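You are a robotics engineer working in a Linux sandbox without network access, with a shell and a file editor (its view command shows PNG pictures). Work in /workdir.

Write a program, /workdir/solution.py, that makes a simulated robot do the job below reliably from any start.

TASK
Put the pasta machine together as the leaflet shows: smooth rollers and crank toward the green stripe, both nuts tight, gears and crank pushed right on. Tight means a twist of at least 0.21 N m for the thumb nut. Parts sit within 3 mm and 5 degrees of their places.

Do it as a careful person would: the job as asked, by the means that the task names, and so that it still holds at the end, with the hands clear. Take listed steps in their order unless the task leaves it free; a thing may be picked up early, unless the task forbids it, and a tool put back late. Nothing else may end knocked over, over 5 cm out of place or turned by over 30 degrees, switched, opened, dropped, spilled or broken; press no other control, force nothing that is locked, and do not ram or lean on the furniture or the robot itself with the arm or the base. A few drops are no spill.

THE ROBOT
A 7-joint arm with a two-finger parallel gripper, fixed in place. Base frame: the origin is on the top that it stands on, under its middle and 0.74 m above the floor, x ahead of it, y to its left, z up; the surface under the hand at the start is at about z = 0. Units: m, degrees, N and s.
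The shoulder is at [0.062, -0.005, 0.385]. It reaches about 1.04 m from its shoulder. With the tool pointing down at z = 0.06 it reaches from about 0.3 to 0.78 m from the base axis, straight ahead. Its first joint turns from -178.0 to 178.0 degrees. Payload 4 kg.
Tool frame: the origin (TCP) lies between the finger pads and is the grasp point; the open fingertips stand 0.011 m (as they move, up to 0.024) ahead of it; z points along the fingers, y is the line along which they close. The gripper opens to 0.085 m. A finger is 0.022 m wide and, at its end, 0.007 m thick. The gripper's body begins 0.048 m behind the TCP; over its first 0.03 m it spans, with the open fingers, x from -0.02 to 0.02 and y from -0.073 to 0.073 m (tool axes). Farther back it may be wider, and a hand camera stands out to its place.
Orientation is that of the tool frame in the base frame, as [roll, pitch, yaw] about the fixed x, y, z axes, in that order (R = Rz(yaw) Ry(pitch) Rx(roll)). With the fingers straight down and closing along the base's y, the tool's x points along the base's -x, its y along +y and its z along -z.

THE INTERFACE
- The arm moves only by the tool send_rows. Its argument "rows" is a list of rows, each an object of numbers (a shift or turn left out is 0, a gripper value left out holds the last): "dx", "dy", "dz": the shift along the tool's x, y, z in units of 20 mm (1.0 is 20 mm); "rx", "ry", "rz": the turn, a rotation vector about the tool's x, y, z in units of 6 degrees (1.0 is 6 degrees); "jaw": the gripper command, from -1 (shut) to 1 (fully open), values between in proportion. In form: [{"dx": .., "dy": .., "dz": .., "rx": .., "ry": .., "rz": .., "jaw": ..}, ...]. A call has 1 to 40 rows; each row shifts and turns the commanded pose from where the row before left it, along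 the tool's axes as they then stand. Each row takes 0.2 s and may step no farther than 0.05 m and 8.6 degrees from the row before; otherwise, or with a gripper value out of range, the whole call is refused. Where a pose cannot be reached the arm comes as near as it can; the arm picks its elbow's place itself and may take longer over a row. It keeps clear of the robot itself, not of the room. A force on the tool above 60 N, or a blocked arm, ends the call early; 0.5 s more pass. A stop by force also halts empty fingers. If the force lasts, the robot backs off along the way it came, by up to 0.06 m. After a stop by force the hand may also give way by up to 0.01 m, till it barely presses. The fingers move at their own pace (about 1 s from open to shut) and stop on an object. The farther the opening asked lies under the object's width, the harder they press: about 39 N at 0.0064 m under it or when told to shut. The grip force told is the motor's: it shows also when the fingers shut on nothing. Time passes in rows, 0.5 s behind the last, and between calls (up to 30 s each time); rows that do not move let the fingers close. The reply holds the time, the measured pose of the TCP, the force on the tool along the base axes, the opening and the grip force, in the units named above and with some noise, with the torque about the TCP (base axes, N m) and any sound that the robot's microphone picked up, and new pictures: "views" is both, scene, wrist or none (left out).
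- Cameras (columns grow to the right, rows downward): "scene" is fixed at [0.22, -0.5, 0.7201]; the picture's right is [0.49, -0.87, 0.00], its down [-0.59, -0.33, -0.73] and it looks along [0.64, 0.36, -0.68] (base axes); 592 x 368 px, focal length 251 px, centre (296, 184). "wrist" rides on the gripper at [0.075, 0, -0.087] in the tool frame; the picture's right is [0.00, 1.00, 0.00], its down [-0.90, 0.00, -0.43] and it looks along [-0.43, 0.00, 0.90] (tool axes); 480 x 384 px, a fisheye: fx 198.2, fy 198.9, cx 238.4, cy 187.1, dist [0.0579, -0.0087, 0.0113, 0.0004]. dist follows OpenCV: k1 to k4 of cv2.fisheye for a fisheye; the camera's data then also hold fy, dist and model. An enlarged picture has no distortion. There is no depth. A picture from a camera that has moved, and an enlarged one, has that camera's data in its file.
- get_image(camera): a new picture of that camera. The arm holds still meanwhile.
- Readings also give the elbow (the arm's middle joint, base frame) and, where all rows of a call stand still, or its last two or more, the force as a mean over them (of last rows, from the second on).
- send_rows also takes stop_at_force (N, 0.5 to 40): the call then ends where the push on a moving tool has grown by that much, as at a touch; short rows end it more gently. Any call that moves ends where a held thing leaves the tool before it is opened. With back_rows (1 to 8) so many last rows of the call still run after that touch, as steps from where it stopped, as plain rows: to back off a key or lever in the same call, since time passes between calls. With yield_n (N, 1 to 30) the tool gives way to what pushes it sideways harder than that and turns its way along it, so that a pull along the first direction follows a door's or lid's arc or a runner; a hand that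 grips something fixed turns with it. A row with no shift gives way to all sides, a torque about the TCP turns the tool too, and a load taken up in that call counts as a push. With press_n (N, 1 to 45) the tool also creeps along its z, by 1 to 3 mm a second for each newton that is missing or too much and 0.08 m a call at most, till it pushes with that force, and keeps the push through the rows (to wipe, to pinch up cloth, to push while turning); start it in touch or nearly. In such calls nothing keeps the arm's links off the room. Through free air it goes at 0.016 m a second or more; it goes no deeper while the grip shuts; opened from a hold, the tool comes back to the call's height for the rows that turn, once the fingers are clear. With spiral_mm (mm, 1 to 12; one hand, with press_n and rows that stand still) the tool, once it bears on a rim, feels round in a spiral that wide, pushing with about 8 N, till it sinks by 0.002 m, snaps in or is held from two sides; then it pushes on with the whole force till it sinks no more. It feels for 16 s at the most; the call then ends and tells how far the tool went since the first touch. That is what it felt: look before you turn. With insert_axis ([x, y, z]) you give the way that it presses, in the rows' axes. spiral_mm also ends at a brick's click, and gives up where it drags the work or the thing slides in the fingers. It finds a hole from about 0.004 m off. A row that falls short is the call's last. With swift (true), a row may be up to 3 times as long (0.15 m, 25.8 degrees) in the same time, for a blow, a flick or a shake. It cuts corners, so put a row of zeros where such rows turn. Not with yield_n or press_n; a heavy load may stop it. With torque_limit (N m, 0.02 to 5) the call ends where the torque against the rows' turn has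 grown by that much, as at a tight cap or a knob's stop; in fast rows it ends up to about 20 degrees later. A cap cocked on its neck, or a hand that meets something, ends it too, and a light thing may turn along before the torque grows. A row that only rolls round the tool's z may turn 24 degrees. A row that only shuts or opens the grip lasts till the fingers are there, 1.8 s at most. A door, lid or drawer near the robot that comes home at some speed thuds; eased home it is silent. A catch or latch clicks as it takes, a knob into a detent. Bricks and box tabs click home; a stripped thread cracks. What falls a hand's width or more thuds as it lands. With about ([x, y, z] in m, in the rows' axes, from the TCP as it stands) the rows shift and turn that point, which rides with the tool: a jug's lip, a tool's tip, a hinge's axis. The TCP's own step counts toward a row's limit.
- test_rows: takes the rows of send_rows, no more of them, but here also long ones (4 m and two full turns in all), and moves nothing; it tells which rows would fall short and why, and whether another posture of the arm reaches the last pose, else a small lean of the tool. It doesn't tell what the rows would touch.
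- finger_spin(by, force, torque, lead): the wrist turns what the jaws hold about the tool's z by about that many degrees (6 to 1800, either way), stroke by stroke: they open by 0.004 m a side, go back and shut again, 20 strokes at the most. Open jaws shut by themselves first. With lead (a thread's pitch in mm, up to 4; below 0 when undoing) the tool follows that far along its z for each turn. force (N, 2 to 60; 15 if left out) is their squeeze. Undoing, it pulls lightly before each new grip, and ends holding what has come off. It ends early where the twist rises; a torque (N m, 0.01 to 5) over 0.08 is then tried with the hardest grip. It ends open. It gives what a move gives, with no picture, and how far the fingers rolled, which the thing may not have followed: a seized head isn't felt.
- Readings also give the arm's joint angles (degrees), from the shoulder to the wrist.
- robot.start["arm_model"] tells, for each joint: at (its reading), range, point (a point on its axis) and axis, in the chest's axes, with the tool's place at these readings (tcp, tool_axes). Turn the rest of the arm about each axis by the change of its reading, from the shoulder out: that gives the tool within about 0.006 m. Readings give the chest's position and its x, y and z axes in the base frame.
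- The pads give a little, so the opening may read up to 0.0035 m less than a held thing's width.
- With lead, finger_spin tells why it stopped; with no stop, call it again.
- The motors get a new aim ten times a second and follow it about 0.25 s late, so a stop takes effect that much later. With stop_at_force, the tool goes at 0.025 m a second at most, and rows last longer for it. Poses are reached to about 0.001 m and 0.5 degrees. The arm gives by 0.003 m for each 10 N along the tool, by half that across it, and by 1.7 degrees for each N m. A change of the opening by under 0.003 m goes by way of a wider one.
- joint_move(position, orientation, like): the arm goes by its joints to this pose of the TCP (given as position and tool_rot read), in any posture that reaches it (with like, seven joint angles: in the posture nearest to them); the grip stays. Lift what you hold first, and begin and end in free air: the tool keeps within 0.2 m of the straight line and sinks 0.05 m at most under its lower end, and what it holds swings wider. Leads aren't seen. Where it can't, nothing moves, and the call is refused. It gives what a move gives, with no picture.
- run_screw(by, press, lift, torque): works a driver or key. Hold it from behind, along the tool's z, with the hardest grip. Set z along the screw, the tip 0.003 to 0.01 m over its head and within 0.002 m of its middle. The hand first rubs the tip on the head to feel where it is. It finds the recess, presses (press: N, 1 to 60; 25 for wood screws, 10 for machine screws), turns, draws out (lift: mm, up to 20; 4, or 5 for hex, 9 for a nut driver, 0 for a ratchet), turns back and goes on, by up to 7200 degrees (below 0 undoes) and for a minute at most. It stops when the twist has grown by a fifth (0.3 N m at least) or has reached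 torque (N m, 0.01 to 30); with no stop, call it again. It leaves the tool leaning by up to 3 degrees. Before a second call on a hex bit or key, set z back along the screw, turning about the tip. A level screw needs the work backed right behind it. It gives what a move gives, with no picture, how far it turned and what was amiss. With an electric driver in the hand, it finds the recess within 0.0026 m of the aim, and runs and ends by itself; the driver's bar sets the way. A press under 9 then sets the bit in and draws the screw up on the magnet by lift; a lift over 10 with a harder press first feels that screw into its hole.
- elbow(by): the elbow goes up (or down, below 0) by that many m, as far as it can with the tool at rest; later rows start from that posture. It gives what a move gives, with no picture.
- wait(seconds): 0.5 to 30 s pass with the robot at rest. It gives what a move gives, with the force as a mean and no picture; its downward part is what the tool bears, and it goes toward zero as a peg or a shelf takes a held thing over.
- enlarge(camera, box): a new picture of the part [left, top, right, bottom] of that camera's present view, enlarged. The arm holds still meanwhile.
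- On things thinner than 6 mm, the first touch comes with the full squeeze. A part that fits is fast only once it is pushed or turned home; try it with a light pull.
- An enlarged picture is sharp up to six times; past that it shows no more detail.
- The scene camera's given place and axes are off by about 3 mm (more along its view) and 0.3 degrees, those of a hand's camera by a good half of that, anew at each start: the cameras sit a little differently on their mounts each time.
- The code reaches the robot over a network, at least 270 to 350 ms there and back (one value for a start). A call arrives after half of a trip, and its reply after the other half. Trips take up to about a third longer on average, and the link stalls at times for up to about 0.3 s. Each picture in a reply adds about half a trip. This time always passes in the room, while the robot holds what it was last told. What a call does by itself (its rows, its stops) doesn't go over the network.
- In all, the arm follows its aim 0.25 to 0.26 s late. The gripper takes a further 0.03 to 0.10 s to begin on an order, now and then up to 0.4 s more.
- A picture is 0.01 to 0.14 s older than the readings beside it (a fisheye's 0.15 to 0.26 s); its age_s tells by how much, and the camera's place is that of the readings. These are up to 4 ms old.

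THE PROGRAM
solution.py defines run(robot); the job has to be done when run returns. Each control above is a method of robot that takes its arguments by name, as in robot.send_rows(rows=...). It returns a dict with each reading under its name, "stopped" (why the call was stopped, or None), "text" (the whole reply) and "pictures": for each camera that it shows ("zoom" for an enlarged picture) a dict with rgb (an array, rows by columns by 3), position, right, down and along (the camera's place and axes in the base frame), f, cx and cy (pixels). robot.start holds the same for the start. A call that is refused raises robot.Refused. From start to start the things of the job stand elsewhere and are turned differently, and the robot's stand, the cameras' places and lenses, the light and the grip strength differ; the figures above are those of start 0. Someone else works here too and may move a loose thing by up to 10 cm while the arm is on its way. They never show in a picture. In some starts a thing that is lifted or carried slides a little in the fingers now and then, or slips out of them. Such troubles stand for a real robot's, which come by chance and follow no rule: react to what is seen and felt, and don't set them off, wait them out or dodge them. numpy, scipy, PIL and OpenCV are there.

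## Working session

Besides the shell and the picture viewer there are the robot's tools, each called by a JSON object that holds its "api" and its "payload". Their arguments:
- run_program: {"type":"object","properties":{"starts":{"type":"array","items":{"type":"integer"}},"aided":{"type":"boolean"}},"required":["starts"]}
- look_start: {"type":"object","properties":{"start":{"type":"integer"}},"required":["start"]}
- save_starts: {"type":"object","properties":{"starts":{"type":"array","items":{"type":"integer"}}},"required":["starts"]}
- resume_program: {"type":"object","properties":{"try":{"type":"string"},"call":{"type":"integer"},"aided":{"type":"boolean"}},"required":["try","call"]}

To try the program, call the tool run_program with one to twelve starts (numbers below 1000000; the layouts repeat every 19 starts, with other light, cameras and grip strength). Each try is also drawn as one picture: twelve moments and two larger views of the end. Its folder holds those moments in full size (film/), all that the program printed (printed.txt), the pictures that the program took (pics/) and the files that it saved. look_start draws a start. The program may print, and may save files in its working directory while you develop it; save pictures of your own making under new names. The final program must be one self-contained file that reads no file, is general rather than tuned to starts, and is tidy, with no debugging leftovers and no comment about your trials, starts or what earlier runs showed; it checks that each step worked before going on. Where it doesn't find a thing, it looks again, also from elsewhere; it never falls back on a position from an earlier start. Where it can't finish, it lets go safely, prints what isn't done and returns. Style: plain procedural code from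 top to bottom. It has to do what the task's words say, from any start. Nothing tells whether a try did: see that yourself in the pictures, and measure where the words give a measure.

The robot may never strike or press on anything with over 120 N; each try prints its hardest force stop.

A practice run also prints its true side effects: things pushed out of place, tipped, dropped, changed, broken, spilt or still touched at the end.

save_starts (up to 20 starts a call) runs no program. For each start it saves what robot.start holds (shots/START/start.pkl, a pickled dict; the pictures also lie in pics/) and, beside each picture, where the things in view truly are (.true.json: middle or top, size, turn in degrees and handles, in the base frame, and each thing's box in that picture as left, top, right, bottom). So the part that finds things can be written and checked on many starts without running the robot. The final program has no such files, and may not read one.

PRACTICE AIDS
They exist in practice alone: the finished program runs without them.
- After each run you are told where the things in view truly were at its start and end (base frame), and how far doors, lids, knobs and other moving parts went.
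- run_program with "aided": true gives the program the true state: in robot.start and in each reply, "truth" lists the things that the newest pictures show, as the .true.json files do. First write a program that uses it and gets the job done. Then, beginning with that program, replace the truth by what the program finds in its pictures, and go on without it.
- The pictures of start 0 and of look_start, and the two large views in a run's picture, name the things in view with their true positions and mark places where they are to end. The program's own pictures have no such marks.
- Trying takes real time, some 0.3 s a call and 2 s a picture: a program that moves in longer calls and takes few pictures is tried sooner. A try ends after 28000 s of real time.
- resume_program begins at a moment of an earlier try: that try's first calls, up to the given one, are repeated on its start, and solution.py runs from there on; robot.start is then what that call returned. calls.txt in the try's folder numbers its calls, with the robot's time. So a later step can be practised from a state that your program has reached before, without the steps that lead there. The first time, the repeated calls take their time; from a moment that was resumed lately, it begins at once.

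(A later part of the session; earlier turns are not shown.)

```bash
cd /workdir; cat src/d_travel.py src/e_see.py src/f_machine.py
```

```text
# ---------------------------------------------------------------- moving among the things

TABLE = box((-1500, 1500), (-1500, 1500), (-100, 0))
STAND = [box((-92, 122), (-132, 227), (0, 102)), box((8, 112), (-52, 52), (0, 450)), box((-100, -10), (125, 215), (0, 1200))]


def obstacles(without=None, floor=0.0):
    """All that the hand keeps clear of; loose things count as a little larger than they are."""
    groups = [placed(shift(z=floor), [TABLE]), placed(np.eye(4), STAND)]
    for part in S["parts"]:
        if part is not S["held"] and part is not without:
            middles, axes, halves = placed(part["pose"], SHAPES[part["kind"]]["boxes"])
            groups.append((middles, axes, halves + (0 if part["fitted"] else 0.002)))
    return joined(groups)


def tallest_loose():
    loose = [part for part in S["parts"] if not part["fitted"] and part is not S["held"] and part["kind"] != "leaflet"]
    return max([corners_of(SHAPES[part["kind"]], part["pose"])[:, 2].max() for part in loose] + [0.0])


def moving_boxes(T, gap, with_load=True):
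    groups = [placed(T, hand_boxes(gap))]
    q = joints_for(T, 30)
    if q is not None:
        elbow = shift(*SHOULDER) @ turn(Z, q[0]) @ turn(Y, q[1]) @ shift(z=UPPER_ARM) @ turn(Y, q[3])
        groups.append(placed(elbow, [box((-48, 48), (-60, 60), (0, 314))]))
    if with_load and S["held"]:
        groups.append(placed(T @ S["grip"], SHAPES[S["held"]["kind"]]["boxes"]))
    return joined(groups)


def lifted(T, height):
    """The pose raised, and drawn in toward the shoulder where the arm would be too short."""
    T = shift(z=height) @ T
    w = T[:3, 3] - HAND * T[:3, 2] - SHOULDER
    out = np.hypot(w[0], w[1])
    excess = out - np.sqrt(max(0.722**2 - w[2] ** 2, 0.01))
    return shift(*(-w[:2] / out * excess)) @ T if height > 0 and excess > 0 else T


def route(A, B, gap):
    """Poses from A to B, along the joints' own way and as low as is safely clear of everything."""
    qa, qb = joints_for(A, 5), joints_for(B, 5)
    if qa is None or qb is None:
        return None
    far = np.linalg.norm(A[:2, 3] - B[:2, 3]) > 0.05
    world = obstacles(floor=tallest_loose() * far)
    n = int(np.clip(max(np.abs(qa - qb).max() / 7, apart(A, B)[0] / 0.025), 2, 60))
    level = [tool_at(qa + (qb - qa) * k / n) for k in range(n + 1)]
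    ends = min(clearance(moving_boxes(T, gap), obstacles()) for T in (A, B))
    best = None
    for rise in np.arange(0, 0.36, 0.025):
        top = min(A[2, 3], B[2, 3]) + rise
        path = [lifted(T, max(top - T[2, 3], 0)) for T in level]
        if any(joints_for(T, 5) is None for T in path):
            continue
        room = min(clearance(moving_boxes(T, gap), world) for T in path)
        if best is None or room > best[0] + 0.002:
            best = room, path
        if room >= 0.022 or (room >= ends - 0.001 > 0.004 and not far):
            break
    if best is None or best[0] < min(0.008, ends - 0.001):
        return None
    return [T for T in best[1] if apart(T, A)[0] + apart(T, A)[1] > 1e-4] + [B]


def swing_to(T):
    """Go to a pose by the joints, in the elbow-up posture; both ends must be well clear."""
    angles = Rotation.from_matrix(T[:3, :3]).as_euler("xyz", degrees=True)
    try:
        note(S["robot"].joint_move(position=T[:3, 3].tolist(), orientation=angles.tolist(), like=joints_for(T, 8).tolist()))
    except S["robot"].Refused as refusal:
        log("refused", refusal)
        return False
    return True


def tidy_elbow():
    """Bring the elbow back up over the arm where it has wandered aside."""
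    q = joints_for(S["tool"], 5)
    if q is not None and np.abs(q - S["joints"]).max() > 25:
        note(S["robot"].elbow(by=0.3))


def travel(T):
    """Go to a pose over everything that is in the way."""
    for attempt in range(3):
        tidy_elbow()
        path = route(S["tool"], T, max(S["gap"], 0.012))
        if path is None:
            raise Trouble("no clear way for the hand")
        stopped = follow(path, step=0.035, swing=7.5, rest=1)
        if stopped:
            send([{"dz": 0.0}] * 3)
        still_holding()
        if stopped:
            raise Trouble("the hand was stopped on its way: " + stopped)
        distance, angle = apart(S["tool"], T)
        if distance < 0.004 and angle < 2:
            return
    raise Trouble("the hand did not get there")


def settle(T):
    """Work off the error that is left after a move, where it is more than the joints' play."""
    for attempt in range(2):
        distance, angle = apart(S["tool"], T)
        if distance < 0.0008 and angle < 0.6:
            return
        follow([S["tool"] @ twist(untwist(inv(S["tool"]) @ T) * 0.7)], rest=1)


# ---------------------------------------------------------------- pictures, and fitting shapes to their edges

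def view_of(picture):
    axes = Rotation.from_matrix(np.stack([picture["right"], picture["down"], picture["along"]], 1)).as_matrix()
    tones = cv2.GaussianBlur(np.sqrt(picture["rgb"].astype(np.float32) + 4) * 10, (0, 0), 0.7)
    return {"told": pose(picture["position"], axes), "f": np.array([picture["f"], picture.get("fy", picture["f"])]),
            "middle": np.array([picture["cx"], picture["cy"]]) - 0.5, "dist": picture.get("dist"),
            "rgb": picture["rgb"], "tones": tones, "gap": S["gap"]}


def hues_only(view):
    """The view with brightness left out, so that glints and shadows make no edges."""
    logs = np.log(cv2.GaussianBlur(view["rgb"].astype(np.float32), (0, 0), 1.0) + 10)
    return dict(view, tones=150 * (logs - logs.mean(2, keepdims=True)))


def camera_of(view):
    return view["told"] @ twist(S["mount"])


def tool_of(view):
    return view["told"] @ inv(CAMERA)


def project(view, points):
    """Pixels of points given in the camera's own axes."""
    if view["dist"] is None:
        return view["f"] * points[..., :2] / np.maximum(points[..., 2:], 1e-3) + view["middle"]
    off = np.linalg.norm(points[..., :2], axis=-1, keepdims=True) + 1e-9
    angle = np.arctan2(off, points[..., 2:])
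    bent = angle * (1 + sum(k * angle ** (2 * i + 2) for i, k in enumerate(view["dist"])))
    return view["f"] * points[..., :2] * bent / off + view["middle"]


def inside(view, pixels, border=3):
    height, width = view["rgb"].shape[:2]
    return np.all((pixels > border) & (pixels < np.array([width, height]) - 1 - border), axis=-1)


def sample(image, pixels):
    pixels = pixels.astype(np.float32)
    return cv2.remap(image, pixels[..., 0], pixels[..., 1], cv2.INTER_LINEAR, borderMode=cv2.BORDER_REPLICATE)


def photograph(points, name="zoom"):
    """An enlarged picture from the hand's camera that takes in the given points."""
    pixels = project(S["lens"], apply(inv(S["tool"] @ CAMERA), points))
    low, high = np.clip(pixels.min(0), 20, [400, 320]), np.clip(pixels.max(0), 60, [460, 364])
    distance = np.linalg.norm(apply(inv(S["tool"] @ CAMERA), points).mean(0))
    middle, half = (low + high) / 2, np.maximum((high - low) / 2 + 4, np.array([38, 30]) * max(1, 0.3 / distance))
    frame = np.clip(np.r_[middle - half, middle + half], 0, [480, 384, 480, 384])
    picture = S["robot"].enlarge(camera="wrist", box=[int(v) for v in frame])["pictures"]["zoom"]
    keep(name, picture)
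    return view_of(picture)


def corners_of(shape, T, margin=0.0):
    boxes = np.array(shape["boxes"]) + np.array([[-margin], [margin]])
    pick = np.indices((2, 2, 2)).reshape(3, -1).T
    return apply(T, boxes[:, pick, np.arange(3)].reshape(-1, 3))


def outline(shape, eye, step):
    """Points along a shape's edges as seen from the eye, and the edges' directions there."""
    lines = list(shape["lines"])
    for a, b, radius in shape["rods"]:
        axis = unit(b - a)
        out = eye - a - axis * ((eye - a) @ axis)
        sine = radius / max(np.linalg.norm(out), radius * 1.01)
        for side in (-1, 1):
            offset = radius * (unit(out) * sine + side * np.cross(axis, unit(out)) * np.sqrt(1 - sine**2))
            lines.append((a + offset, b + offset))
    points, directions = [], []
    for a, b in lines:
        n = max(1, int(np.linalg.norm(b - a) / step))
        points.append(a + np.outer((np.arange(n) + 0.5) / n, b - a))
        directions.append(np.tile(unit(b - a), (n, 1)))
    for middle, axis, radius in shape["rings"]:
        u, v = across(axis)
        angles = np.linspace(0, 2 * np.pi, max(24, int(9 * radius / step)), endpoint=False)
        points.append(middle + radius * (np.outer(np.cos(angles), u) + np.outer(np.sin(angles), v)))
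        directions.append(np.outer(-np.sin(angles), u) + np.outer(np.cos(angles), v))
    return np.vstack(points), np.vstack(directions)


def hidden(points, eye, solids, shrink=0.0003):
    result = np.zeros(len(points), bool)
    for normals, offsets in solids:
        rate = (eye - points) @ normals.T
        t = (offsets - shrink - points @ normals.T) / np.where(np.abs(rate) < 1e-12, 1e-12, rate)
        enter, leave = np.where(rate < 0, t, 0).max(1), np.where(rate >= 0, t, 1).min(1)
        result |= np.maximum(enter, 0) < np.minimum(leave, 1)
    return result


def behind_hand(view, points):
    to_tool = inv(tool_of(view))
    solids = [box_solid(b) for b in finger_boxes(view["gap"]) + [box((-20, 20), (-70, 70), (-90, -48))]]
    return hidden(apply(to_tool, points), apply(to_tool, camera_of(view)[:3, 3]), solids, -0.001)


def visible_edges(shape, T, view, others=(), step=0.002):
    """The points of a shape's edges that a view shows, in the shape's axes, with their directions."""
    eye = camera_of(view)[:3, 3]
    points, directions = outline(shape, apply(inv(T), eye), step)
    world = apply(T, points)
    seen = inside(view, project(view, apply(inv(camera_of(view)), world)))
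    seen &= ~hidden(points, apply(inv(T), eye), shape["solids"]) & ~behind_hand(view, world)
    for other in others:
        back = inv(other["pose"])
        seen &= ~hidden(apply(back, world), apply(back, eye), SHAPES[other["kind"]]["solids"])
    return points[seen], directions[seen]


def pixels_and_normals(view, T, points, directions):
    to_camera = inv(camera_of(view)) @ T
    pixels = project(view, apply(to_camera, points))
    along = unit(project(view, apply(to_camera, points + directions * 1e-4)) - pixels)
    return pixels, along[:, ::-1] * [1, -1]


def nearest_edges(view, pixels, normals, reach):
    """For each pixel, how far along its normal the likeliest edge lies, and how strong that is."""
    steps = np.arange(-np.ceil(reach) - 1.5, np.ceil(reach) + 1.6, 0.5)
    line = pixels[:, None] + steps[:, None] * normals[:, None]
    along = normals[:, None, ::-1] * [1, -1]
    profile = sum(sample(view["tones"], line + k * along) for k in (-1.5, 0, 1.5)) / 3
    slope = np.linalg.norm(profile[:, 2:] - profile[:, :-2], axis=2)
    before, here, after, steps = slope[:, :-2], slope[:, 1:-1], slope[:, 2:], steps[2:-2]
    score = np.where((here >= before) & (here >= after), np.sqrt(here) * np.exp(-(steps / reach) ** 2), 0)
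    at = np.arange(len(score)), score.argmax(1)
    bend = np.minimum(before[at] - 2 * here[at] + after[at], -1e-6)
    return steps[at[1]] + 0.25 * np.clip((before[at] - after[at]) / bend, -1, 1), np.where(score[at] > 0, here[at], 0)


ON_TABLE = np.eye(6)[[0, 1, 5]]


def fit(shape, T, views, free=ON_TABLE, others=(), reaches=(8, 5, 3, 2, 2), calibrate=False, give=0.01):
    """Move a shape along the free twists till its edges lie on those in the views.

    Returns the pose and the share of its edges that were found.
    """
    spread = np.where(np.abs(free[:, :3]).max(1) > 0.5, give, 15 * give)
    if calibrate:
        spread = np.r_[spread, [0.0015] * 3, [0.003] * 3]
    gone = np.r_[np.zeros(len(free)), S["mount"] if calibrate else []]
    share = 0.0
    for reach in reaches:
        slopes, misses, strengths = [], [], []
        for view in views:
            points, directions = visible_edges(shape, T, view, others)
            if len(points) < 4:
                continue
            pixels, normals = pixels_and_normals(view, T, points, directions)
            miss, strength = nearest_edges(view, pixels, normals, reach)
            to_camera = inv(camera_of(view)) @ T
            moved = [to_camera @ twist(way * 1e-5) for way in free]
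            if calibrate:
                moved += [twist(-way * 1e-5) @ to_camera for way in np.eye(6)]
            slopes.append(np.stack([((project(view, apply(M, points)) - pixels) * normals).sum(1) / 1e-5 for M in moved], 1))
            misses.append(miss)
            strengths.append(strength)
        if not slopes:
            return T, 0.0
        J, miss, strength = np.vstack(slopes), np.concatenate(misses), np.concatenate(strengths)
        x = np.zeros(len(spread))
        for _ in range(6):
            weight = np.clip((strength - 2) / 8, 0, 1) / (1 + ((miss - J @ x) / (reach / 4)) ** 2) / (reach / 2) ** 2
            x = np.linalg.solve(J.T @ (J * weight[:, None]) + np.diag(spread**-2.0), J.T @ (weight * miss) - gone / spread**2)
        gone = gone + x
        T = T @ twist(x[:len(free)] @ free)
        if calibrate:
            S["mount"] = gone[-6:]
        share = np.mean((np.abs(miss - J @ x) < 1.3) & (strength > 4))
    return T, share


def fit_close(kind, T, view, free, others=(), give=0.01):
    """Fit a part to a near view; a gear first by its outline, then tooth by tooth."""
    if kind not in TEETH:
        return fit(SHAPES[kind], T, [view], free, others, give=give)
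    T = fit(SHAPES[kind], T, [hues_only(view)], free, others, (16, 10, 6, 4), give=3 * give)[0]
    shape = max(TEETH[kind], key=lambda shape: fit(shape, T, [view], free, others, (4, 2), give=give)[1])
    return fit(shape, T, [view], free, others, (4, 3, 2, 2), give=give)


def look_from(target, distance, lowest=0.0, heading_near=None, slant=25):
    """A clear, reachable tool pose whose camera looks down on the target, best one first."""
    world = obstacles()
    toward_robot = np.degrees(np.arctan2(SHOULDER[1] - target[1], SHOULDER[0] - target[0]))
    now = joints_for(S["tool"], 12)
    options = []
    for lean in (0, 12, -12, 24, -24, 36):
        outward = turn(Z, toward_robot) @ turn(Y, lean) @ turn(Z, -toward_robot)
        for back in sorted({0, lean / 2, lean}, key=abs):
            if abs(back) > slant:
                continue
            eye = target + apply(turn(Z, toward_robot) @ turn(Y, back), Z * distance)
            for yaw in range(0, 360, 15):
                T = outward @ turn(Z, yaw) @ DOWN
                T[:3, 3] = eye - T[:3, :3] @ CAMERA[:3, 3]
                sight = unit(apply(inv(T @ CAMERA), target))
                q = joints_for(T)
                if q is None or T[2, 3] < lowest or abs(sight[0]) > 0.35 or not -0.5 < sight[1] < -0.15:
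                    continue
                if heading_near is None:
                    swing = abs(q[6] - (0 if now is None else now[6])) / 12
                else:
                    swing = abs((heading(T) - heading_near + 180) % 360 - 180) / 2
                options.append((abs(lean) / 2 + abs(back) + swing, T))
    for cost, T in sorted(options, key=lambda option: option[0]):
        if clearance(moving_boxes(T, S["gap"]), world) > 0.022:
            return T
    return None


# ---------------------------------------------------------------- finding the machine's base

def green_stripes(view, camera):
    """Poses that the base would have for each green strip in a view, the likeliest first."""
    x, y = np.meshgrid(np.arange(0.15, 0.95, 0.002), np.arange(-0.65, 0.65, 0.002))
    points = apply(inv(camera), np.stack([x, y, np.full_like(x, 0.01)], -1))
    pixels = project(view, points)
    top = sample(view["rgb"], pixels).astype(np.float32) + 8
    seen = inside(view, pixels) & (points[..., 2] > 0.1)
    green = np.log(top[..., 1] / np.maximum(top[..., 0], top[..., 2])) * seen
    mask = cv2.morphologyEx((green > 0.08).astype(np.uint8), cv2.MORPH_CLOSE, np.ones((15, 15), np.uint8))
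    count, labels = cv2.connectedComponents(mask)
    found = []
    for label in range(1, count):
        spots = np.c_[x[labels == label], y[labels == label]]
        if len(spots) < 40:
            continue
        sizes, axes = np.linalg.eigh(np.cov(spots.T))
        width, length = np.sqrt(12 * np.abs(sizes))
        if width > 0.035 or not 0.07 < length < 0.16:
            continue
        sides = []
        for flip in (0, 180):
            T = flat(*spots.mean(0), np.degrees(np.arctan2(axes[1, 1], axes[0, 1])) + flip) @ shift(y=0.068)
            plate = apply(T, [(a, b, 0.01) for a in np.linspace(-0.06, 0.06, 7) for b in np.linspace(-0.04, 0.04, 7)])
            sides.append((np.median(sample(view["rgb"], project(view, apply(inv(camera), plate))[None])[..., 0]), flip, T))
        found.append((abs(length - 0.12), min(sides)[2]))
    return [T for error, T in sorted(found, key=lambda item: item[0])]


def slide_to_edges(shape, T, views, ranges, free=ON_TABLE, others=(), blur=2.0):
    """Try a grid of small moves and return the pose whose edges lie on the most contrast."""
    grid = np.stack(np.meshgrid(*ranges, indexing="ij"), -1).reshape(-1, len(ranges))
    ways = grid @ free
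    spins = Rotation.from_rotvec(ways[:, 3:]).as_matrix()
    score = np.zeros(len(grid))
    for view in views:
        points, directions = visible_edges(shape, T, view, others, 0.003)
        if len(points) < 4:
            continue
        every = max(1, len(points) // 200)
        points, directions = points[::every], directions[::every]
        normals = pixels_and_normals(view, T, points, directions)[1]
        moved = np.einsum("gij,nj->gni", spins, points) + ways[:, None, :3]
        pixels = project(view, apply(inv(camera_of(view)) @ T, moved))
        doubled = np.stack([normals[:, 0] ** 2 - normals[:, 1] ** 2, 2 * normals[:, 0] * normals[:, 1]], 1)
        score += (sample(cv2.GaussianBlur(edge_field(view["tones"]), (0, 0), blur), pixels) * doubled).sum(2).mean(1)
    return T @ twist(ways[score.argmax()])


def edge_field(tones):
    """Each pixel's edge as a vector at twice the angle of its normal; strong edges all count alike."""
    gx, gy = cv2.Sobel(tones, cv2.CV_32F, 1, 0) / 8, cv2.Sobel(tones, cv2.CV_32F, 0, 1) / 8
    xx, yy, xy = (gx * gx).sum(2), (gy * gy).sum(2), (gx * gy).sum(2)
    return np.stack([xx - yy, 2 * xy], -1) / (xx + yy + 25)[..., None]


def span(half, step):
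    return np.arange(-round(half / step), round(half / step) + 1) * step


def find_base():
    """Find the base by its stripe, then fit it and the camera's mounting to views from all round."""
    shape = SHAPES["base"]
    follow([lifted(S["tool"], max(0.41 - S["tool"][2, 3], 0))])
    for spot in ((0.5, 0), (0.45, 0.3), (0.45, -0.3), (0.65, 0)):
        T = look_from(np.r_[spot, 0], 0.48, 0.38)
        if T is None or not swing_to(T):
            continue
        wide = S["robot"].get_image(camera="wrist")["pictures"]["wrist"]
        keep("wide", wide)
        guesses = green_stripes(view_of(wide), camera_of(view_of(wide)))
        scene = view_of(S["robot"].start["pictures"]["scene"])
        for guess in (guesses[:2] + green_stripes(scene, scene["told"])[:1]):
            T = look_from(guess[:3, 3], 0.44, 0.33)
            if T is None:
                continue
            travel(T)
            view = photograph(corners_of(shape, guess, 0.03), "base")
            guess = (green_stripes(view, camera_of(view)) + [guess])[0]
            view = hues_only(view)
            guess = slide_to_edges(shape, guess, [view], (span(0.012, 0.002), span(0.008, 0.002), span(0.07, 0.014)))
            guess, share = fit(shape, guess, [view])
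            log("base guess", fmt(guess), share)
            if share > 0.35:
                return guess
    raise Trouble("the base with its green stripe was not found")


def calibrate(guess):
    shape = SHAPES["base"]
    views = []
    azimuth = np.degrees(np.arctan2(guess[1, 3], guess[0, 3] - SHOULDER[0]))
    for swing in (-135, -45, 45, 135) if S["joints"][6] < 0 else (135, 45, -45, -135):
        travel(flat(*guess[:2, 3], azimuth + swing - 180, 0.24) @ DOWN @ shift(x=-0.03))
        send([{"dz": 0.0}] * 2)
        views.append(photograph(apply(guess, [(x, y, 0.01) for x in (-0.11, 0.11) for y in (-0.08, 0.08)]), "cal"))
        for side in (-1, 1):
            views.append(photograph(apply(guess, [(0.08 * side, 0, 0.16)]), "caltip"))
    T, share = fit(shape, guess, [hues_only(view) for view in views[::3]], reaches=(12, 8, 5, 3), calibrate=True)
    T, share = fit(shape, T, views, reaches=(4, 3, 2.5, 2, 2), calibrate=True)
    log("cal", fmt(T), share, S["mount"][:3] * 1000, np.degrees(S["mount"][3:]))
    return T
```

```bash
cd /workdir; cat src/g_survey.py src/h_plan.py
```

```text
# ---------------------------------------------------------------- finding the loose parts
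# The pictures are spread out on a level plane and searched for each part's colour and outline.

CELL = 0.002
COUNTS = {"frame": 2, "chute": 1, "smooth": 2, "grooved": 2, "bar": 2, "tie": 1, "nut": 2, "gear": 4, "crank": 1,
          "leaflet": 1}
# For each kind: the level to look at, its patches (colour, x range, y range or colour, radius), the yaws to try.
LOOKS = {"frame": (120, [("red", (-9, 9), (-62, 62))], range(0, 180, 5)),
         "chute": (4, [("grey", (-64, 64), (-55, 55))], range(0, 180, 5)),
         "smooth": (12, [("metal", (-71, 71), (-12, 12)), ("metal", (-108, 108), (-4, 4))], range(0, 180, 3)),
         "grooved": (12, [("metal", (-108, 108), (-4, 4)), ("brass", (-71, 71), (-12, 12))], range(0, 180, 3)),
         "bar": (20, [("dark", (-8, 8), (-62, 62))], range(0, 180, 5)),
         "tie": (12, [("metal", (-94, 94), (-9, 9))], range(0, 180, 3)),
         "nut": (12, [("brass", 14), ("hole", 4)], [0]),
         "gear": (12, [("ivory", 11), ("hole", 4)], [0]),
         "wheel": (20, [("ivory", (-7, 7), (-11, 11))], range(0, 180, 15)),
         "crank": (12, [("metal", (0, 28), (-10, 10)), ("metal", (23, 28), (10, 78)), ("any", (28, 78), (60, 80))],
                   range(0, 360, 6)),
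         "leaflet": (4, [("metal", (-210, 210), (0, 40))], range(-20, 21, 2))}


def open_sight(view):
    """Where a view is not taken up by the hand, the robot's stand or the machine."""
    camera = camera_of(view)
    columns, rows = np.meshgrid(np.arange(0, view["rgb"].shape[1], 4) + 1.5, np.arange(0, view["rgb"].shape[0], 4) + 1.5)
    rays = np.dstack([(np.dstack([columns, rows]) - view["middle"]) / view["f"], np.ones_like(rows)]).reshape(-1, 3)
    far = apply(camera, 1.5 * unit(rays))
    blocked = behind_hand(view, far) | hidden(far, camera[:3, 3], [box_solid(b) for b in STAND], -0.002)
    for part in S["parts"]:
        if part["fitted"]:
            back = inv(part["pose"])
            blocked |= hidden(apply(back, far), apply(back, camera[:3, 3]), SHAPES[part["kind"]]["solids"], -0.003)
    return cv2.resize(1 - blocked.reshape(rows.shape).astype(np.float32), view["rgb"].shape[1::-1]) > 0.99


def spread_out(views, sights, window, height):
    """The views as one picture of a level plane in the machine's axes, and where that was seen."""
    x, y = np.meshgrid(np.arange(*window[0], CELL), np.arange(*window[1], CELL))
    points = apply(S["table"], np.dstack([x, y, np.full_like(x, height)]))
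    total, weights = np.zeros(x.shape + (3,)), np.zeros(x.shape)
    for view, sight in zip(views, sights):
        local = apply(inv(camera_of(view)), points)
        pixels = project(view, local)
        rim = cv2.distanceTransform(np.pad(sight[1:-1, 1:-1], 1).astype(np.uint8), cv2.DIST_L2, 3)
        steep = (camera_of(view)[2, 3] - height) / np.linalg.norm(local, axis=2)
        weight = np.clip(sample(rim, pixels) / 15, 0, 1) ** 2 * (local[..., 2] > 0.05) * steep**40
        total += weight[..., None] * sample(cv2.GaussianBlur(view["rgb"], (0, 0), 0.7), pixels)
        weights += weight
    return (total / (weights[..., None] + 1e-30)).astype(np.float32), weights > 1e-14


def ramp(value, low, high):
    return np.clip((value - low) / (high - low), 0, 1)


def colours(plan, seen):
    """How well each spot fits each colour, judged against the wood round it."""
    r, g, b = np.moveaxis(np.log(plan + 6), 2, 0)
    tints = np.dstack([r - g, g - b, g])
    warm = seen & (r - b > 0.2) & (r - g < 0.45)
    if "wood" not in S:
        S["wood"] = np.median(tints[warm], axis=0)
    off = np.abs(tints - S["wood"])
    wood = (seen & (off[..., 0] < 0.09) & (off[..., 1] < 0.13)).astype(np.float32)
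    share = cv2.blur(wood, (45, 45))[..., None]
    tints = tints - (cv2.blur(tints * wood[..., None], (45, 45)) + 0.01 * S["wood"]) / (share + 0.01)
    redder, yellower, lighter = np.moveaxis(tints * seen[..., None], 2, 0)
    red, grey = ramp(redder, 0.3, 0.6), ramp(-redder - yellower, 0.1, 0.3)
    dark = grey * ramp(-lighter, 0.35, 0.75)
    hole = ramp(cv2.blur(g, (9, 9)) - g, 0.05, 0.3)
    return {"red": red, "grey": grey, "dark": dark, "metal": grey - 0.6 * dark, "hole": hole, "any": np.ones_like(g),
            "brass": ramp(yellower, 0.15, 0.4) * ramp(yellower - redder, 0, 0.2),
            "ivory": ramp(-redder, 0.04, 0.12) * ramp(lighter, -0.35, -0.05)}


def layers_of(views, window):
    """For each level, the colours and the edges in a window of the table."""
    layers = {"corner": np.array(window)[:, 0]}
    sights = [open_sight(view) for view in views]
    for level in (4, 12, 20, 120):
        plan, seen = spread_out(views, sights, window, level * MM)
        edges = edge_field(np.sqrt(plan + 4) * 10) * cv2.erode(seen * 1.0, np.ones((5, 5)))[..., None]
        layers[level] = dict(colours(plan, seen), straight=edges[..., 0], slanted=edges[..., 1], seen=seen)
    layers[120]["red"] *= layers[12]["red"]
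    return layers


def stencils(patches, yaw, cell):
    """Weights for each colour (for it inside its patches, against it round the part) and for the outline."""
    half = int((max(np.hypot(np.abs(p[1]).max(), np.abs(p[-1]).max()) for p in patches) + 12) / cell)
    steps = np.arange(-half, half + 1) * cell
    x, y, _ = np.moveaxis(np.dstack(np.meshgrid(steps, steps, [0])) @ turn(Z, yaw)[:3, :3], 2, 0)
    inner, beyond = {}, np.full(x.shape, 1e3)
    for colour, *size in patches:
        if len(size) == 1:
            out = np.hypot(x, y) - size[0]
        else:
            out = np.maximum(np.maximum(size[0][0] - x, x - size[0][1]), np.maximum(size[1][0] - y, y - size[1][1]))
        inner = {name: np.minimum(weight, ramp(out, -1, 1)) for name, weight in inner.items()}
        inner[colour] = np.maximum(inner.get(colour, 0), ramp(-out, -1, 1))
        beyond = np.minimum(beyond, out)
    rim = ramp(beyond, 1, 3) * ramp(-beyond, -11, -9)
    named = [name for name in inner if name != "any"]
    shares = np.sqrt([inner[name].sum() for name in named])
    tints = {name: share / shares.sum() * (inner[name] / inner[name].sum() - (name != "hole") * rim / rim.sum())
             for name, share in zip(named, shares)}
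    gy, gx = np.gradient(ramp(beyond, -cell / 2, cell / 2))
    length = (gx * gx + gy * gy).sum()
    return tints, {"straight": (gx * gx - gy * gy) / length, "slanted": 2 * gx * gy / length}


def likeness(layers, kind, yaws):
    """For each spot of the window, how much it looks like the kind at its best yaw; that yaw; the spots' spacing."""
    level, patches, every_yaw = LOOKS[kind]
    coarse = len(every_yaw) > 1
    images = {name: (cv2.pyrDown(image) if coarse else cv2.GaussianBlur(image, (0, 0), 0.6))
              for name, image in ((name, image.astype(np.float32)) for name, image in layers[level].items())}
    best, best_yaw = np.zeros(images["seen"].shape), np.zeros(images["seen"].shape)
    for yaw in yaws:
        tint, edge = (sum(cv2.filter2D(images[name], -1, weights.astype(np.float32), borderType=cv2.BORDER_CONSTANT)
                          for name, weights in group.items())
                      for group in stencils(patches, yaw, CELL / MM * (1 + coarse)))
        score = np.sqrt(np.clip(tint, 0, 1) * np.clip(edge + 0.15, 0, 1))
        best_yaw[score > best] = yaw
        best = np.maximum(best, score)
    return best, best_yaw, CELL * (1 + coarse)


def candidates(layers, kind):
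    """The likeliest places of a kind in the window, as (score, kind, pose)."""
    best, best_yaw, cell = likeness(layers, kind, LOOKS[kind][2])
    found = []
    while best.max() > 0.3 and len(found) < 60:
        row, column = np.unravel_index(best.argmax(), best.shape)
        T = flat(*(layers["corner"] + cell * np.array([column, row])), best_yaw[row, column])
        found.append((best[row, column], kind, S["table"] @ T))
        cv2.circle(best, (int(column), int(row)), int(0.02 / cell), 0, -1)
    return found


def footprint(kind, T):
    """A part's boxes pressed flat on the table, to tell whether two things would be in one place."""
    boxes = np.array(SHAPES[kind]["boxes"][:1 if kind == "leaflet" else None])
    boxes[:, :, 2] = 0, 0.02
    return placed(T, boxes)


def family(kind):
    return "gear" if kind == "wheel" else kind


def choose(found, wanted, present):
    """The best of the candidates that are wanted and lie where nothing else does."""
    taken = [footprint(part["kind"], part["pose"]) for part in present]
    chosen = []
    for score, kind, T in sorted(found, key=lambda item: (item[1] != "leaflet", -item[0])):
        if sum(family(part["kind"]) == family(kind) for part in chosen) < wanted.get(family(kind), 0):
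            if clearance(footprint(kind, T), joined(taken)) > -0.004:
                chosen.append({"kind": kind, "pose": T, "score": score, "fitted": False})
                taken.append(footprint(kind, T))
    return chosen


def middle_of(part):
    corners = corners_of(SHAPES[part["kind"]], part["pose"])
    return (corners.min(0) + corners.max(0)) / 2


def others_than(part):
    near = [other for other in S["parts"] if np.linalg.norm(other["pose"][:2, 3] - part["pose"][:2, 3]) < 0.25]
    return [other for other in near if other is not part and other is not S["held"]]


def free_on_table(kind):
    return ON_TABLE[:2] if kind in ("nut", "gear") else ON_TABLE


def refine(part, views):
    """Fit a part on the table to views from afar; returns the share of its edges that they show."""
    shape, others, free = SHAPES[part["kind"]], others_than(part), free_on_table(part["kind"])
    starts = [part["pose"]] + [part["pose"] @ turn(Z, 90)] * (part["kind"] == "chute")
    if len(free) == 3:
        reach = 0.012 if part["kind"] == "chute" else 0.006
        starts = [slide_to_edges(shape, T, views, (span(reach, 0.002), span(reach, 0.002), span(0.06, 0.015)), free, others, 1.5)
                  for T in starts]
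    part["pose"], share = max((fit(shape, T, views, free, others, (4, 3, 2, 2)) for T in starts), key=lambda result: result[1])
    return share


def views_of(part, views):
    """The two views that look most steeply down on a part."""
    middle = middle_of(part)
    showing = [view for view in views if inside(view, project(view, apply(inv(camera_of(view)), middle)), 10)]
    return sorted(showing, key=lambda view: unit(middle - camera_of(view)[:3, 3])[2])[:2]


def look_at_table(spot, half, height=0.44, name="survey"):
    """A picture from above of the table round a spot, or None where the hand cannot get over it."""
    out = spot[:2] - SHOULDER[:2]
    for nearest in (0.32, 0.4):
        for swing in (0, -15, 15):
            aim = SHOULDER * [1, 1, 0] + apply(turn(Z, swing), np.r_[unit(out), 0]) * max(np.linalg.norm(out), nearest)
            T = look_from(aim, height, height - 0.12)
            if T is not None:
                travel(T)
                around = np.arange(12) * np.pi / 6
                return photograph(spot + half * np.c_[np.cos(around), np.sin(around), 0 * around], name)
    return None


def take_stock(views):
    """Replace the list of loose things by what the views show."""
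    fitted = [part for part in S["parts"] if part["fitted"]]
    wanted = {kind: count - sum(family(part["kind"]) == kind for part in fitted) for kind, count in COUNTS.items()}
    layers = layers_of(views, ((-0.62, 0.62), (-0.3, 0.34)))
    loose = choose([item for kind in LOOKS if wanted[family(kind)] for item in candidates(layers, kind)], wanted, fitted)
    S["parts"] = fitted + loose
    for part in loose:
        if part["kind"] != "leaflet":
            refine(part, views_of(part, views))


def survey(offset=0.0):
    """Look over the whole table and list what lies on it."""
    set_gap(0.085)
    spots = [(x, -0.15) for x in (-0.39, -0.13, 0.13, 0.39)] + [(x, 0.13) for x in (0.39, 0.13, -0.13, -0.39)]
    views = [look_at_table(apply(S["table"], (x + offset, y + offset / 2, 0)), 0.2) for x, y in spots]
    take_stock([view for view in views if view is not None])


def still_there(layers, part):
    """Whether the colours and edges round a part's last known place show it there; true where that is out of sight."""
    T = inv(S["table"]) @ part["pose"]
    corners = apply(inv(S["table"]), corners_of(SHAPES[part["kind"]], part["pose"]))[:, :2]
    columns, rows = np.round((corners - layers["corner"]) / CELL).astype(int).T
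    seen = layers[12]["seen"]
    if min(columns.min(), rows.min()) < 0 or columns.max() >= seen.shape[1] or rows.max() >= seen.shape[0]:
        return True
    if seen[rows, columns].mean() < 0.9:
        return True
    score, _, cell = likeness(layers, part["kind"], [heading(T)])
    column, row = np.round((T[:2, 3] - layers["corner"]) / cell).astype(int)
    log("   still", part["kind"], "%.2f" % score[max(row - 1, 0):row + 2, max(column - 1, 0):column + 2].max())
    return score[max(row - 1, 0):row + 2, max(column - 1, 0):column + 2].max() > 0.33


def look_again(part):
    """Look down on a part and its neighbours and follow any that were moved; returns the view, or None if one is lost."""
    middle = middle_of(part) * [1, 1, 0]
    view = look_at_table(middle, 0.19, 0.38, "again")
    if view is None:
        return None
    x, y, _ = apply(inv(S["table"]), middle)
    layers = layers_of([view], ((x - 0.22, x + 0.22), (y - 0.22, y + 0.22)))
    near = [other for other in S["parts"] if not other["fitted"] and other["kind"] != "leaflet"
            and np.linalg.norm(middle_of(other)[:2] - middle[:2]) < 0.15]
    for other in near:
        in_the_open = not any(hidden(apply(inv(o["pose"]), [middle_of(other)]), apply(inv(o["pose"]), camera_of(view)[:3, 3]),
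                                     SHAPES[o["kind"]]["solids"], -0.012)[0] for o in others_than(other))
        if (other is part or in_the_open) and not still_there(layers, other):
            found = choose(candidates(layers, other["kind"]), {family(other["kind"]): 1}, [o for o in S["parts"] if o is not other])
            log("   moved", other["kind"], [(f["score"], fmt(f["pose"])) for f in found])
            if not found or found[0]["score"] < 0.42:
                return None
            other["pose"] = found[0]["pose"]
            refine(other, [view])
    return view


# ---------------------------------------------------------------- choosing how to hold a part
# A grasp is the tool's pose in the part's axes, with the width held and a cost.
# It tilts about the line along which the fingers close, and leans across that line.

TILTS = (0, 10, -10, 20, -20, 30, -30, 38, -38, 45, -45, 52, -52)
BACK, OPEN, FLOOR = 0.06, 0.008, 1.6
PAD = np.stack(np.meshgrid(span(0.011, 0.001), [0], np.arange(-0.03, 0.0005, 0.001)), -1).reshape(-1, 3)


def grasp(cost, width, tip):
    return {"cost": cost, "width": width * MM, "pose": tip @ shift(z=-fingertip(width * MM))}


def pinch(cost, width, x, y, yaw, tilt, low, high, lean=0):
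    """A grasp on two flat sides, with the pads bearing between two heights round x, y (mm)."""
    G = turn(Z, yaw) @ turn(X, lean) @ DOWN @ turn(Y, tilt)
    pad = apply(G, PAD)
    rise = low * MM - pad[:, 2].min() + abs(G[2, 1]) * ((width * MM + OPEN) / 2 + 0.007)
    bearing = pad[pad[:, 2] + rise <= max(high * MM, pad[:, 2].min() + rise)].mean(0)
    return [grasp(cost + abs(tilt) + 4 * abs(lean), width, shift(x * MM - bearing[0], y * MM - bearing[1], rise) @ G)]


def clasp(cost, width, x, y, yaw, tilt, past, lean=0):
    """A grasp on something round that lies along x, with the fingertips about so many mm past its axis, if there is one."""
    radius = width / 2 * MM
    G = turn(Z, yaw) @ DOWN @ turn(Y, tilt)
    pad = apply(G, PAD)
    slant = 0.008 * abs(G[0, 2])
    deep = min(past * MM + slant, radius - FLOOR * MM - (radius + OPEN / 2 + 0.007) * abs(np.sin(np.radians(lean))))
    if deep < 0.0035 + slant / 2:
        return []
    rise = -deep - pad[:, 2].min()
    bearing = pad[np.abs(pad[:, 2] + rise) < 0.001].mean(0)
    tip = shift(x * MM, y * MM, radius) @ turn(X, lean) @ shift(-bearing[0], 0, rise) @ G
    return [grasp(cost + abs(tilt) + abs(lean), width, tip)]


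def tipping(cost, yaw, tilt):
    """A slanting grasp on a gear that keeps the fingers off the table, lying as well as on its rim."""
    G = DOWN @ turn(Y, tilt)
    sine, cosine = np.abs(G[[0, 2], 2])
    tip = shift(np.sign(G[0, 2]) * (12 - FLOOR - 11 * cosine) * MM, 0, (FLOOR + 11 * sine) * MM)
    return dict(grasp(cost, 24, turn(Z, yaw) @ tip @ G), lying=ON_RIM @ turn(Z, 180 * (G[0, 2] < 0) - yaw))


def by_cost(ways):
    return sorted(ways, key=lambda way: way["cost"])


def grasps(kind):
    """The ways to hold a part so that it can be fitted, the cheapest first."""
    ways = []
    for tilt in TILTS:
        for yaw in (0, 180):
            if kind == "frame":
                ways += pinch(0, 16, 0, 0, yaw + 90, tilt, 100, 124) + pinch(8, 16, 0, 0, yaw + 90, tilt, 108, 124)
            elif kind == "bar":
                ways += pinch(0, 16, 0, 0, yaw + 90, tilt, 14.8, 22.5)
            elif kind == "tie":
                ways += pinch(0, 18, 0, 0, yaw, tilt, FLOOR, 10)
            elif kind == "chute":
                for x in (0, -12, 12, -24, 24):
                    ways += pinch(abs(x), 12, x, 0, yaw, tilt, 47, 62)
            elif kind in ("smooth", "grooved"):
                for lean in (0, -9, 9):
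                    ways += clasp(0, 24, 0, 0, yaw, tilt, 6, lean) + clasp(2, 24, 0, 0, yaw, tilt, 4, lean)
            elif kind == "nut" and tilt == 0:
                for more in range(0, 180, 18):
                    ways += pinch(0, 27.7, 0, 0, yaw + more, tilt, 3, 14)
            elif kind == "wheel" and tilt == 0:
                ways += clasp(0, 24, -11.5, 0, yaw, 0, 5) + clasp(0, 24, 11.5, 0, yaw, 0, 5)
            elif kind == "crank" and (-tilt if yaw else tilt) in (0, 10, 20):
                ways += clasp(0 if tilt else 18, 20, 60, 70, yaw, tilt, 6)
    return by_cost(ways)


def shifting_grasps(kind):
    """All the ways to hold a part that only has to go to another spot of the table."""
    sides = {"tie": (18, 0, 1.3, 10), "bar": (16, 90, 10, 22.5), "frame": (16, 90, 100, 124)}
    ways = grasps(kind)
    for tilt in TILTS:
        for yaw in (0, 180):
            if kind in sides:
                width, turned, low, high = sides[kind]
                for lean in (6, -6, 11, -11):
                    ways += pinch(40, width, 0, 0, yaw + turned, tilt, low, high, lean)
            elif kind in ("nut", "gear"):
                for more in range(0, 180, 18):
                    ways += pinch(0, 27.7 if kind == "nut" else 24, 0, 0, yaw + more, tilt, FLOOR, 14)
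            elif kind == "wheel":
                ways += clasp(0, 24, 0, 0, yaw, tilt, 6) + pinch(5, 14, 0, 0, yaw + 90, tilt, 6, 22)
            elif kind == "crank":
                for y in (25, 35, 45):
                    ways += pinch(abs(y - 35) / 3, 5, 25.5, y, yaw + 90, tilt, 4, 16.5)
                for x, y in ((5, 0), (10, 0), (48, 70), (64, 70)):
                    ways += clasp(5, 20, x, y, yaw, tilt, 6)
            elif kind in ("smooth", "grooved"):
                for x, lean in ((-25, 0), (25, 0), (0, 14), (0, -14)):
                    ways += clasp(20, 24, x, 0, yaw, tilt, 6, lean)
    return by_cost(ways)


def astride_fin():
    """Poses and openings with which the fingers stand loosely on both sides of the chute's fin, the least slanting first."""
    for lean in (0, 15, -15, 22, -22, 29, -29, 36, -36):
        gap, slope = 0.024 + abs(lean) * 0.0002, np.radians(lean)
        for tilt in (0, 15, -15, 30, -30):
            height = 0.044 + gap / 2 * abs(np.sin(slope)) + 0.011 * abs(np.sin(np.radians(tilt)))
            for yaw in (0, 180):
                tip = shift(0, 0.006 * np.tan(slope), height) @ turn(X, lean) @ turn(Z, yaw) @ DOWN @ turn(Y, tilt)
                yield tip @ shift(z=-fingertip(gap)), gap


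def room_for(poses, gap, world):
    """The least clearance of the empty hand at the poses, or -1 where the arm cannot take one of them."""
    if any(joints_for(T) is None for T in poses):
        return -1
    room = 0.04
    for T in poses:
        room = min(room, clearance(moving_boxes(T, gap, False), world))
        if room < 0.001:
            break
    return room


def room_to_pick(kind, place, way, world):
    T = place @ way["pose"]
    way_in = [T, T @ shift(z=-0.015), T @ shift(z=-0.035), T @ shift(z=-BACK), shift(z=0.025) @ T]
    room = room_for(way_in, way["width"] + OPEN, world)
    if room < 0.001 or kind not in ("chute", "crank"):
        return room
    return min(room, clearance(placed(T, hand_boxes(way["width"] + OPEN)), placed(place, SHAPES[kind]["boxes"])))


def room_to_put(goal, hold, world):
    T = goal["pose"] @ hold.get("lying", np.eye(4)) @ hold["pose"]
    way = [shift(*(goal["entry"] * k)) @ T for k in (1, 0.5, 0.15, 0)] + [shift(*move) @ T for move in goal.get("onward", [])[::3]]
    return room_for(way + [way[-1] @ shift(z=-0.02), way[-1] @ shift(z=-0.04)], hold["width"] + 0.006, world)


def best_way(part, ways, goals):
    """The cheapest grasp and goal with room at both ends, or None."""
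    world = obstacles(part)
    pairs = sorted((way["cost"] + goal["cost"], i, j) for i, way in enumerate(ways) for j, goal in enumerate(goals))
    at_pick, best = {}, None
    for cost, i, j in pairs:
        if best is not None and cost >= best[0]:
            break
        if i not in at_pick:
            at_pick[i] = room_to_pick(part["kind"], part["pose"], ways[i], world)
        if at_pick[i] < 0.001:
            continue
        room = room_to_put(goals[j], ways[i], world)
        if room >= 0.001:
            ends = part["pose"], goals[j]["pose"] @ ways[i].get("lying", np.eye(4))
            first, last = (joints_for(T @ ways[i]["pose"]) for T in ends)
            cost += max(0.003 - min(room, at_pick[i]), 0) * 2000 + max(abs(first[6]), abs(last[6]), 130) / 8 - 130 / 8
            if best is None or cost < best[0]:
                best = cost, ways[i], dict(goals[j], pose=ends[1], spot=goals[j]["pose"])
    return None if best is None else best[1:]


def can_pick(kind, place, ways, world):
    return any(room_to_pick(kind, place, way, world) >= 0.001 for way in ways)


def suited(kind, goals, world):
    """The cheaper grasps with which a part can be brought to one of the goals."""
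    ways = []
    for way in grasps(kind):
        if ways and way["cost"] > ways[0]["cost"] + 25:
            break
        if any(room_to_put(goal, way, world) >= 0.001 for goal in goals):
            ways.append(way)
    return ways


def goal_at(x, y, z, turned, entry, cost=0.0):
    """A place on the machine (mm, its axes) and the way back out of it, from where the part is brought in."""
    return {"pose": S["machine"] @ shift(x * MM, y * MM, z * MM) @ turned, "cost": cost,
            "entry": S["machine"][:3, :3] @ np.array(entry) * MM}


def room_on_table(points, world):
    """How far each point of the table is from the nearest thing and from the table's front edge."""
    room = apply(inv(S["table"]), points)[..., 1] + 0.245
    for middle, axes, half in zip(*world):
        if middle[2] > 0:
            beyond = np.abs((points - middle * [1, 1, 0]) @ axes.T) - half
            room = np.minimum(room, np.linalg.norm(np.maximum(beyond, 0), axis=-1))
    return room


def way_to_free_spot(part, holds, kind, ways, world):
    """One of the holds, and a goal on the open table from which the part, then of that kind, can be taken in one of the ways."""
    around = obstacles(part)
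    holds = [hold for hold in holds if room_to_pick(part["kind"], part["pose"], hold, around) >= 0.001]
    near = part["pose"][:3, 3]
    x, y = np.meshgrid(span(0.55, 0.005), span(0.3, 0.005))
    room = room_on_table(apply(S["table"], np.dstack([x, y, 0 * x])), world).astype(np.float32)
    rim = outline(SHAPES[kind], Z, 0.01)[0] * [1, 1, 0]
    spots = np.stack(np.meshgrid(span(0.44, 0.02), span(0.2, 0.02), [0]), -1).reshape(-1, 3)
    middles = apply(S["table"], spots)
    out = np.linalg.norm(middles[:, :2] - SHOULDER[:2], axis=1)
    options = []
    for yaw in range(0, 360, 30):
        points = spots[:, None] + apply(turn(Z, yaw), rim - rim.mean(0))
        least = sample(room, (points[..., :2] + [0.55, 0.3]) / 0.005).min(1)
        costs = 250 * np.maximum(0.07 - least, 0) + 40 * np.abs(out - 0.46) + 10 * np.linalg.norm(middles - near, axis=1)
        options += [(costs[i], yaw, i) for i in np.nonzero((least > 0.012) & (out > 0.26) & (out < 0.7))[0]]
    goals, tried = [], []
    for cost, yaw, i in sorted(options) if holds and ways else []:
        if len(goals) == 30 or len(tried) == 900:
            break
        if all(yaw != other or np.linalg.norm(spots[i] - spot) > 0.05 for other, spot in tried):
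            tried.append((yaw, spots[i]))
            goal = {"pose": S["table"] @ flat(*spots[i, :2], yaw) @ shift(*-rim.mean(0)), "entry": Z * 0.03, "cost": cost}
            if can_pick(kind, goal["pose"], ways, world) and any(room_to_put(goal, hold, around) >= 0.001 for hold in holds):
                goals.append(goal)
    return best_way(part, holds, goals)
```

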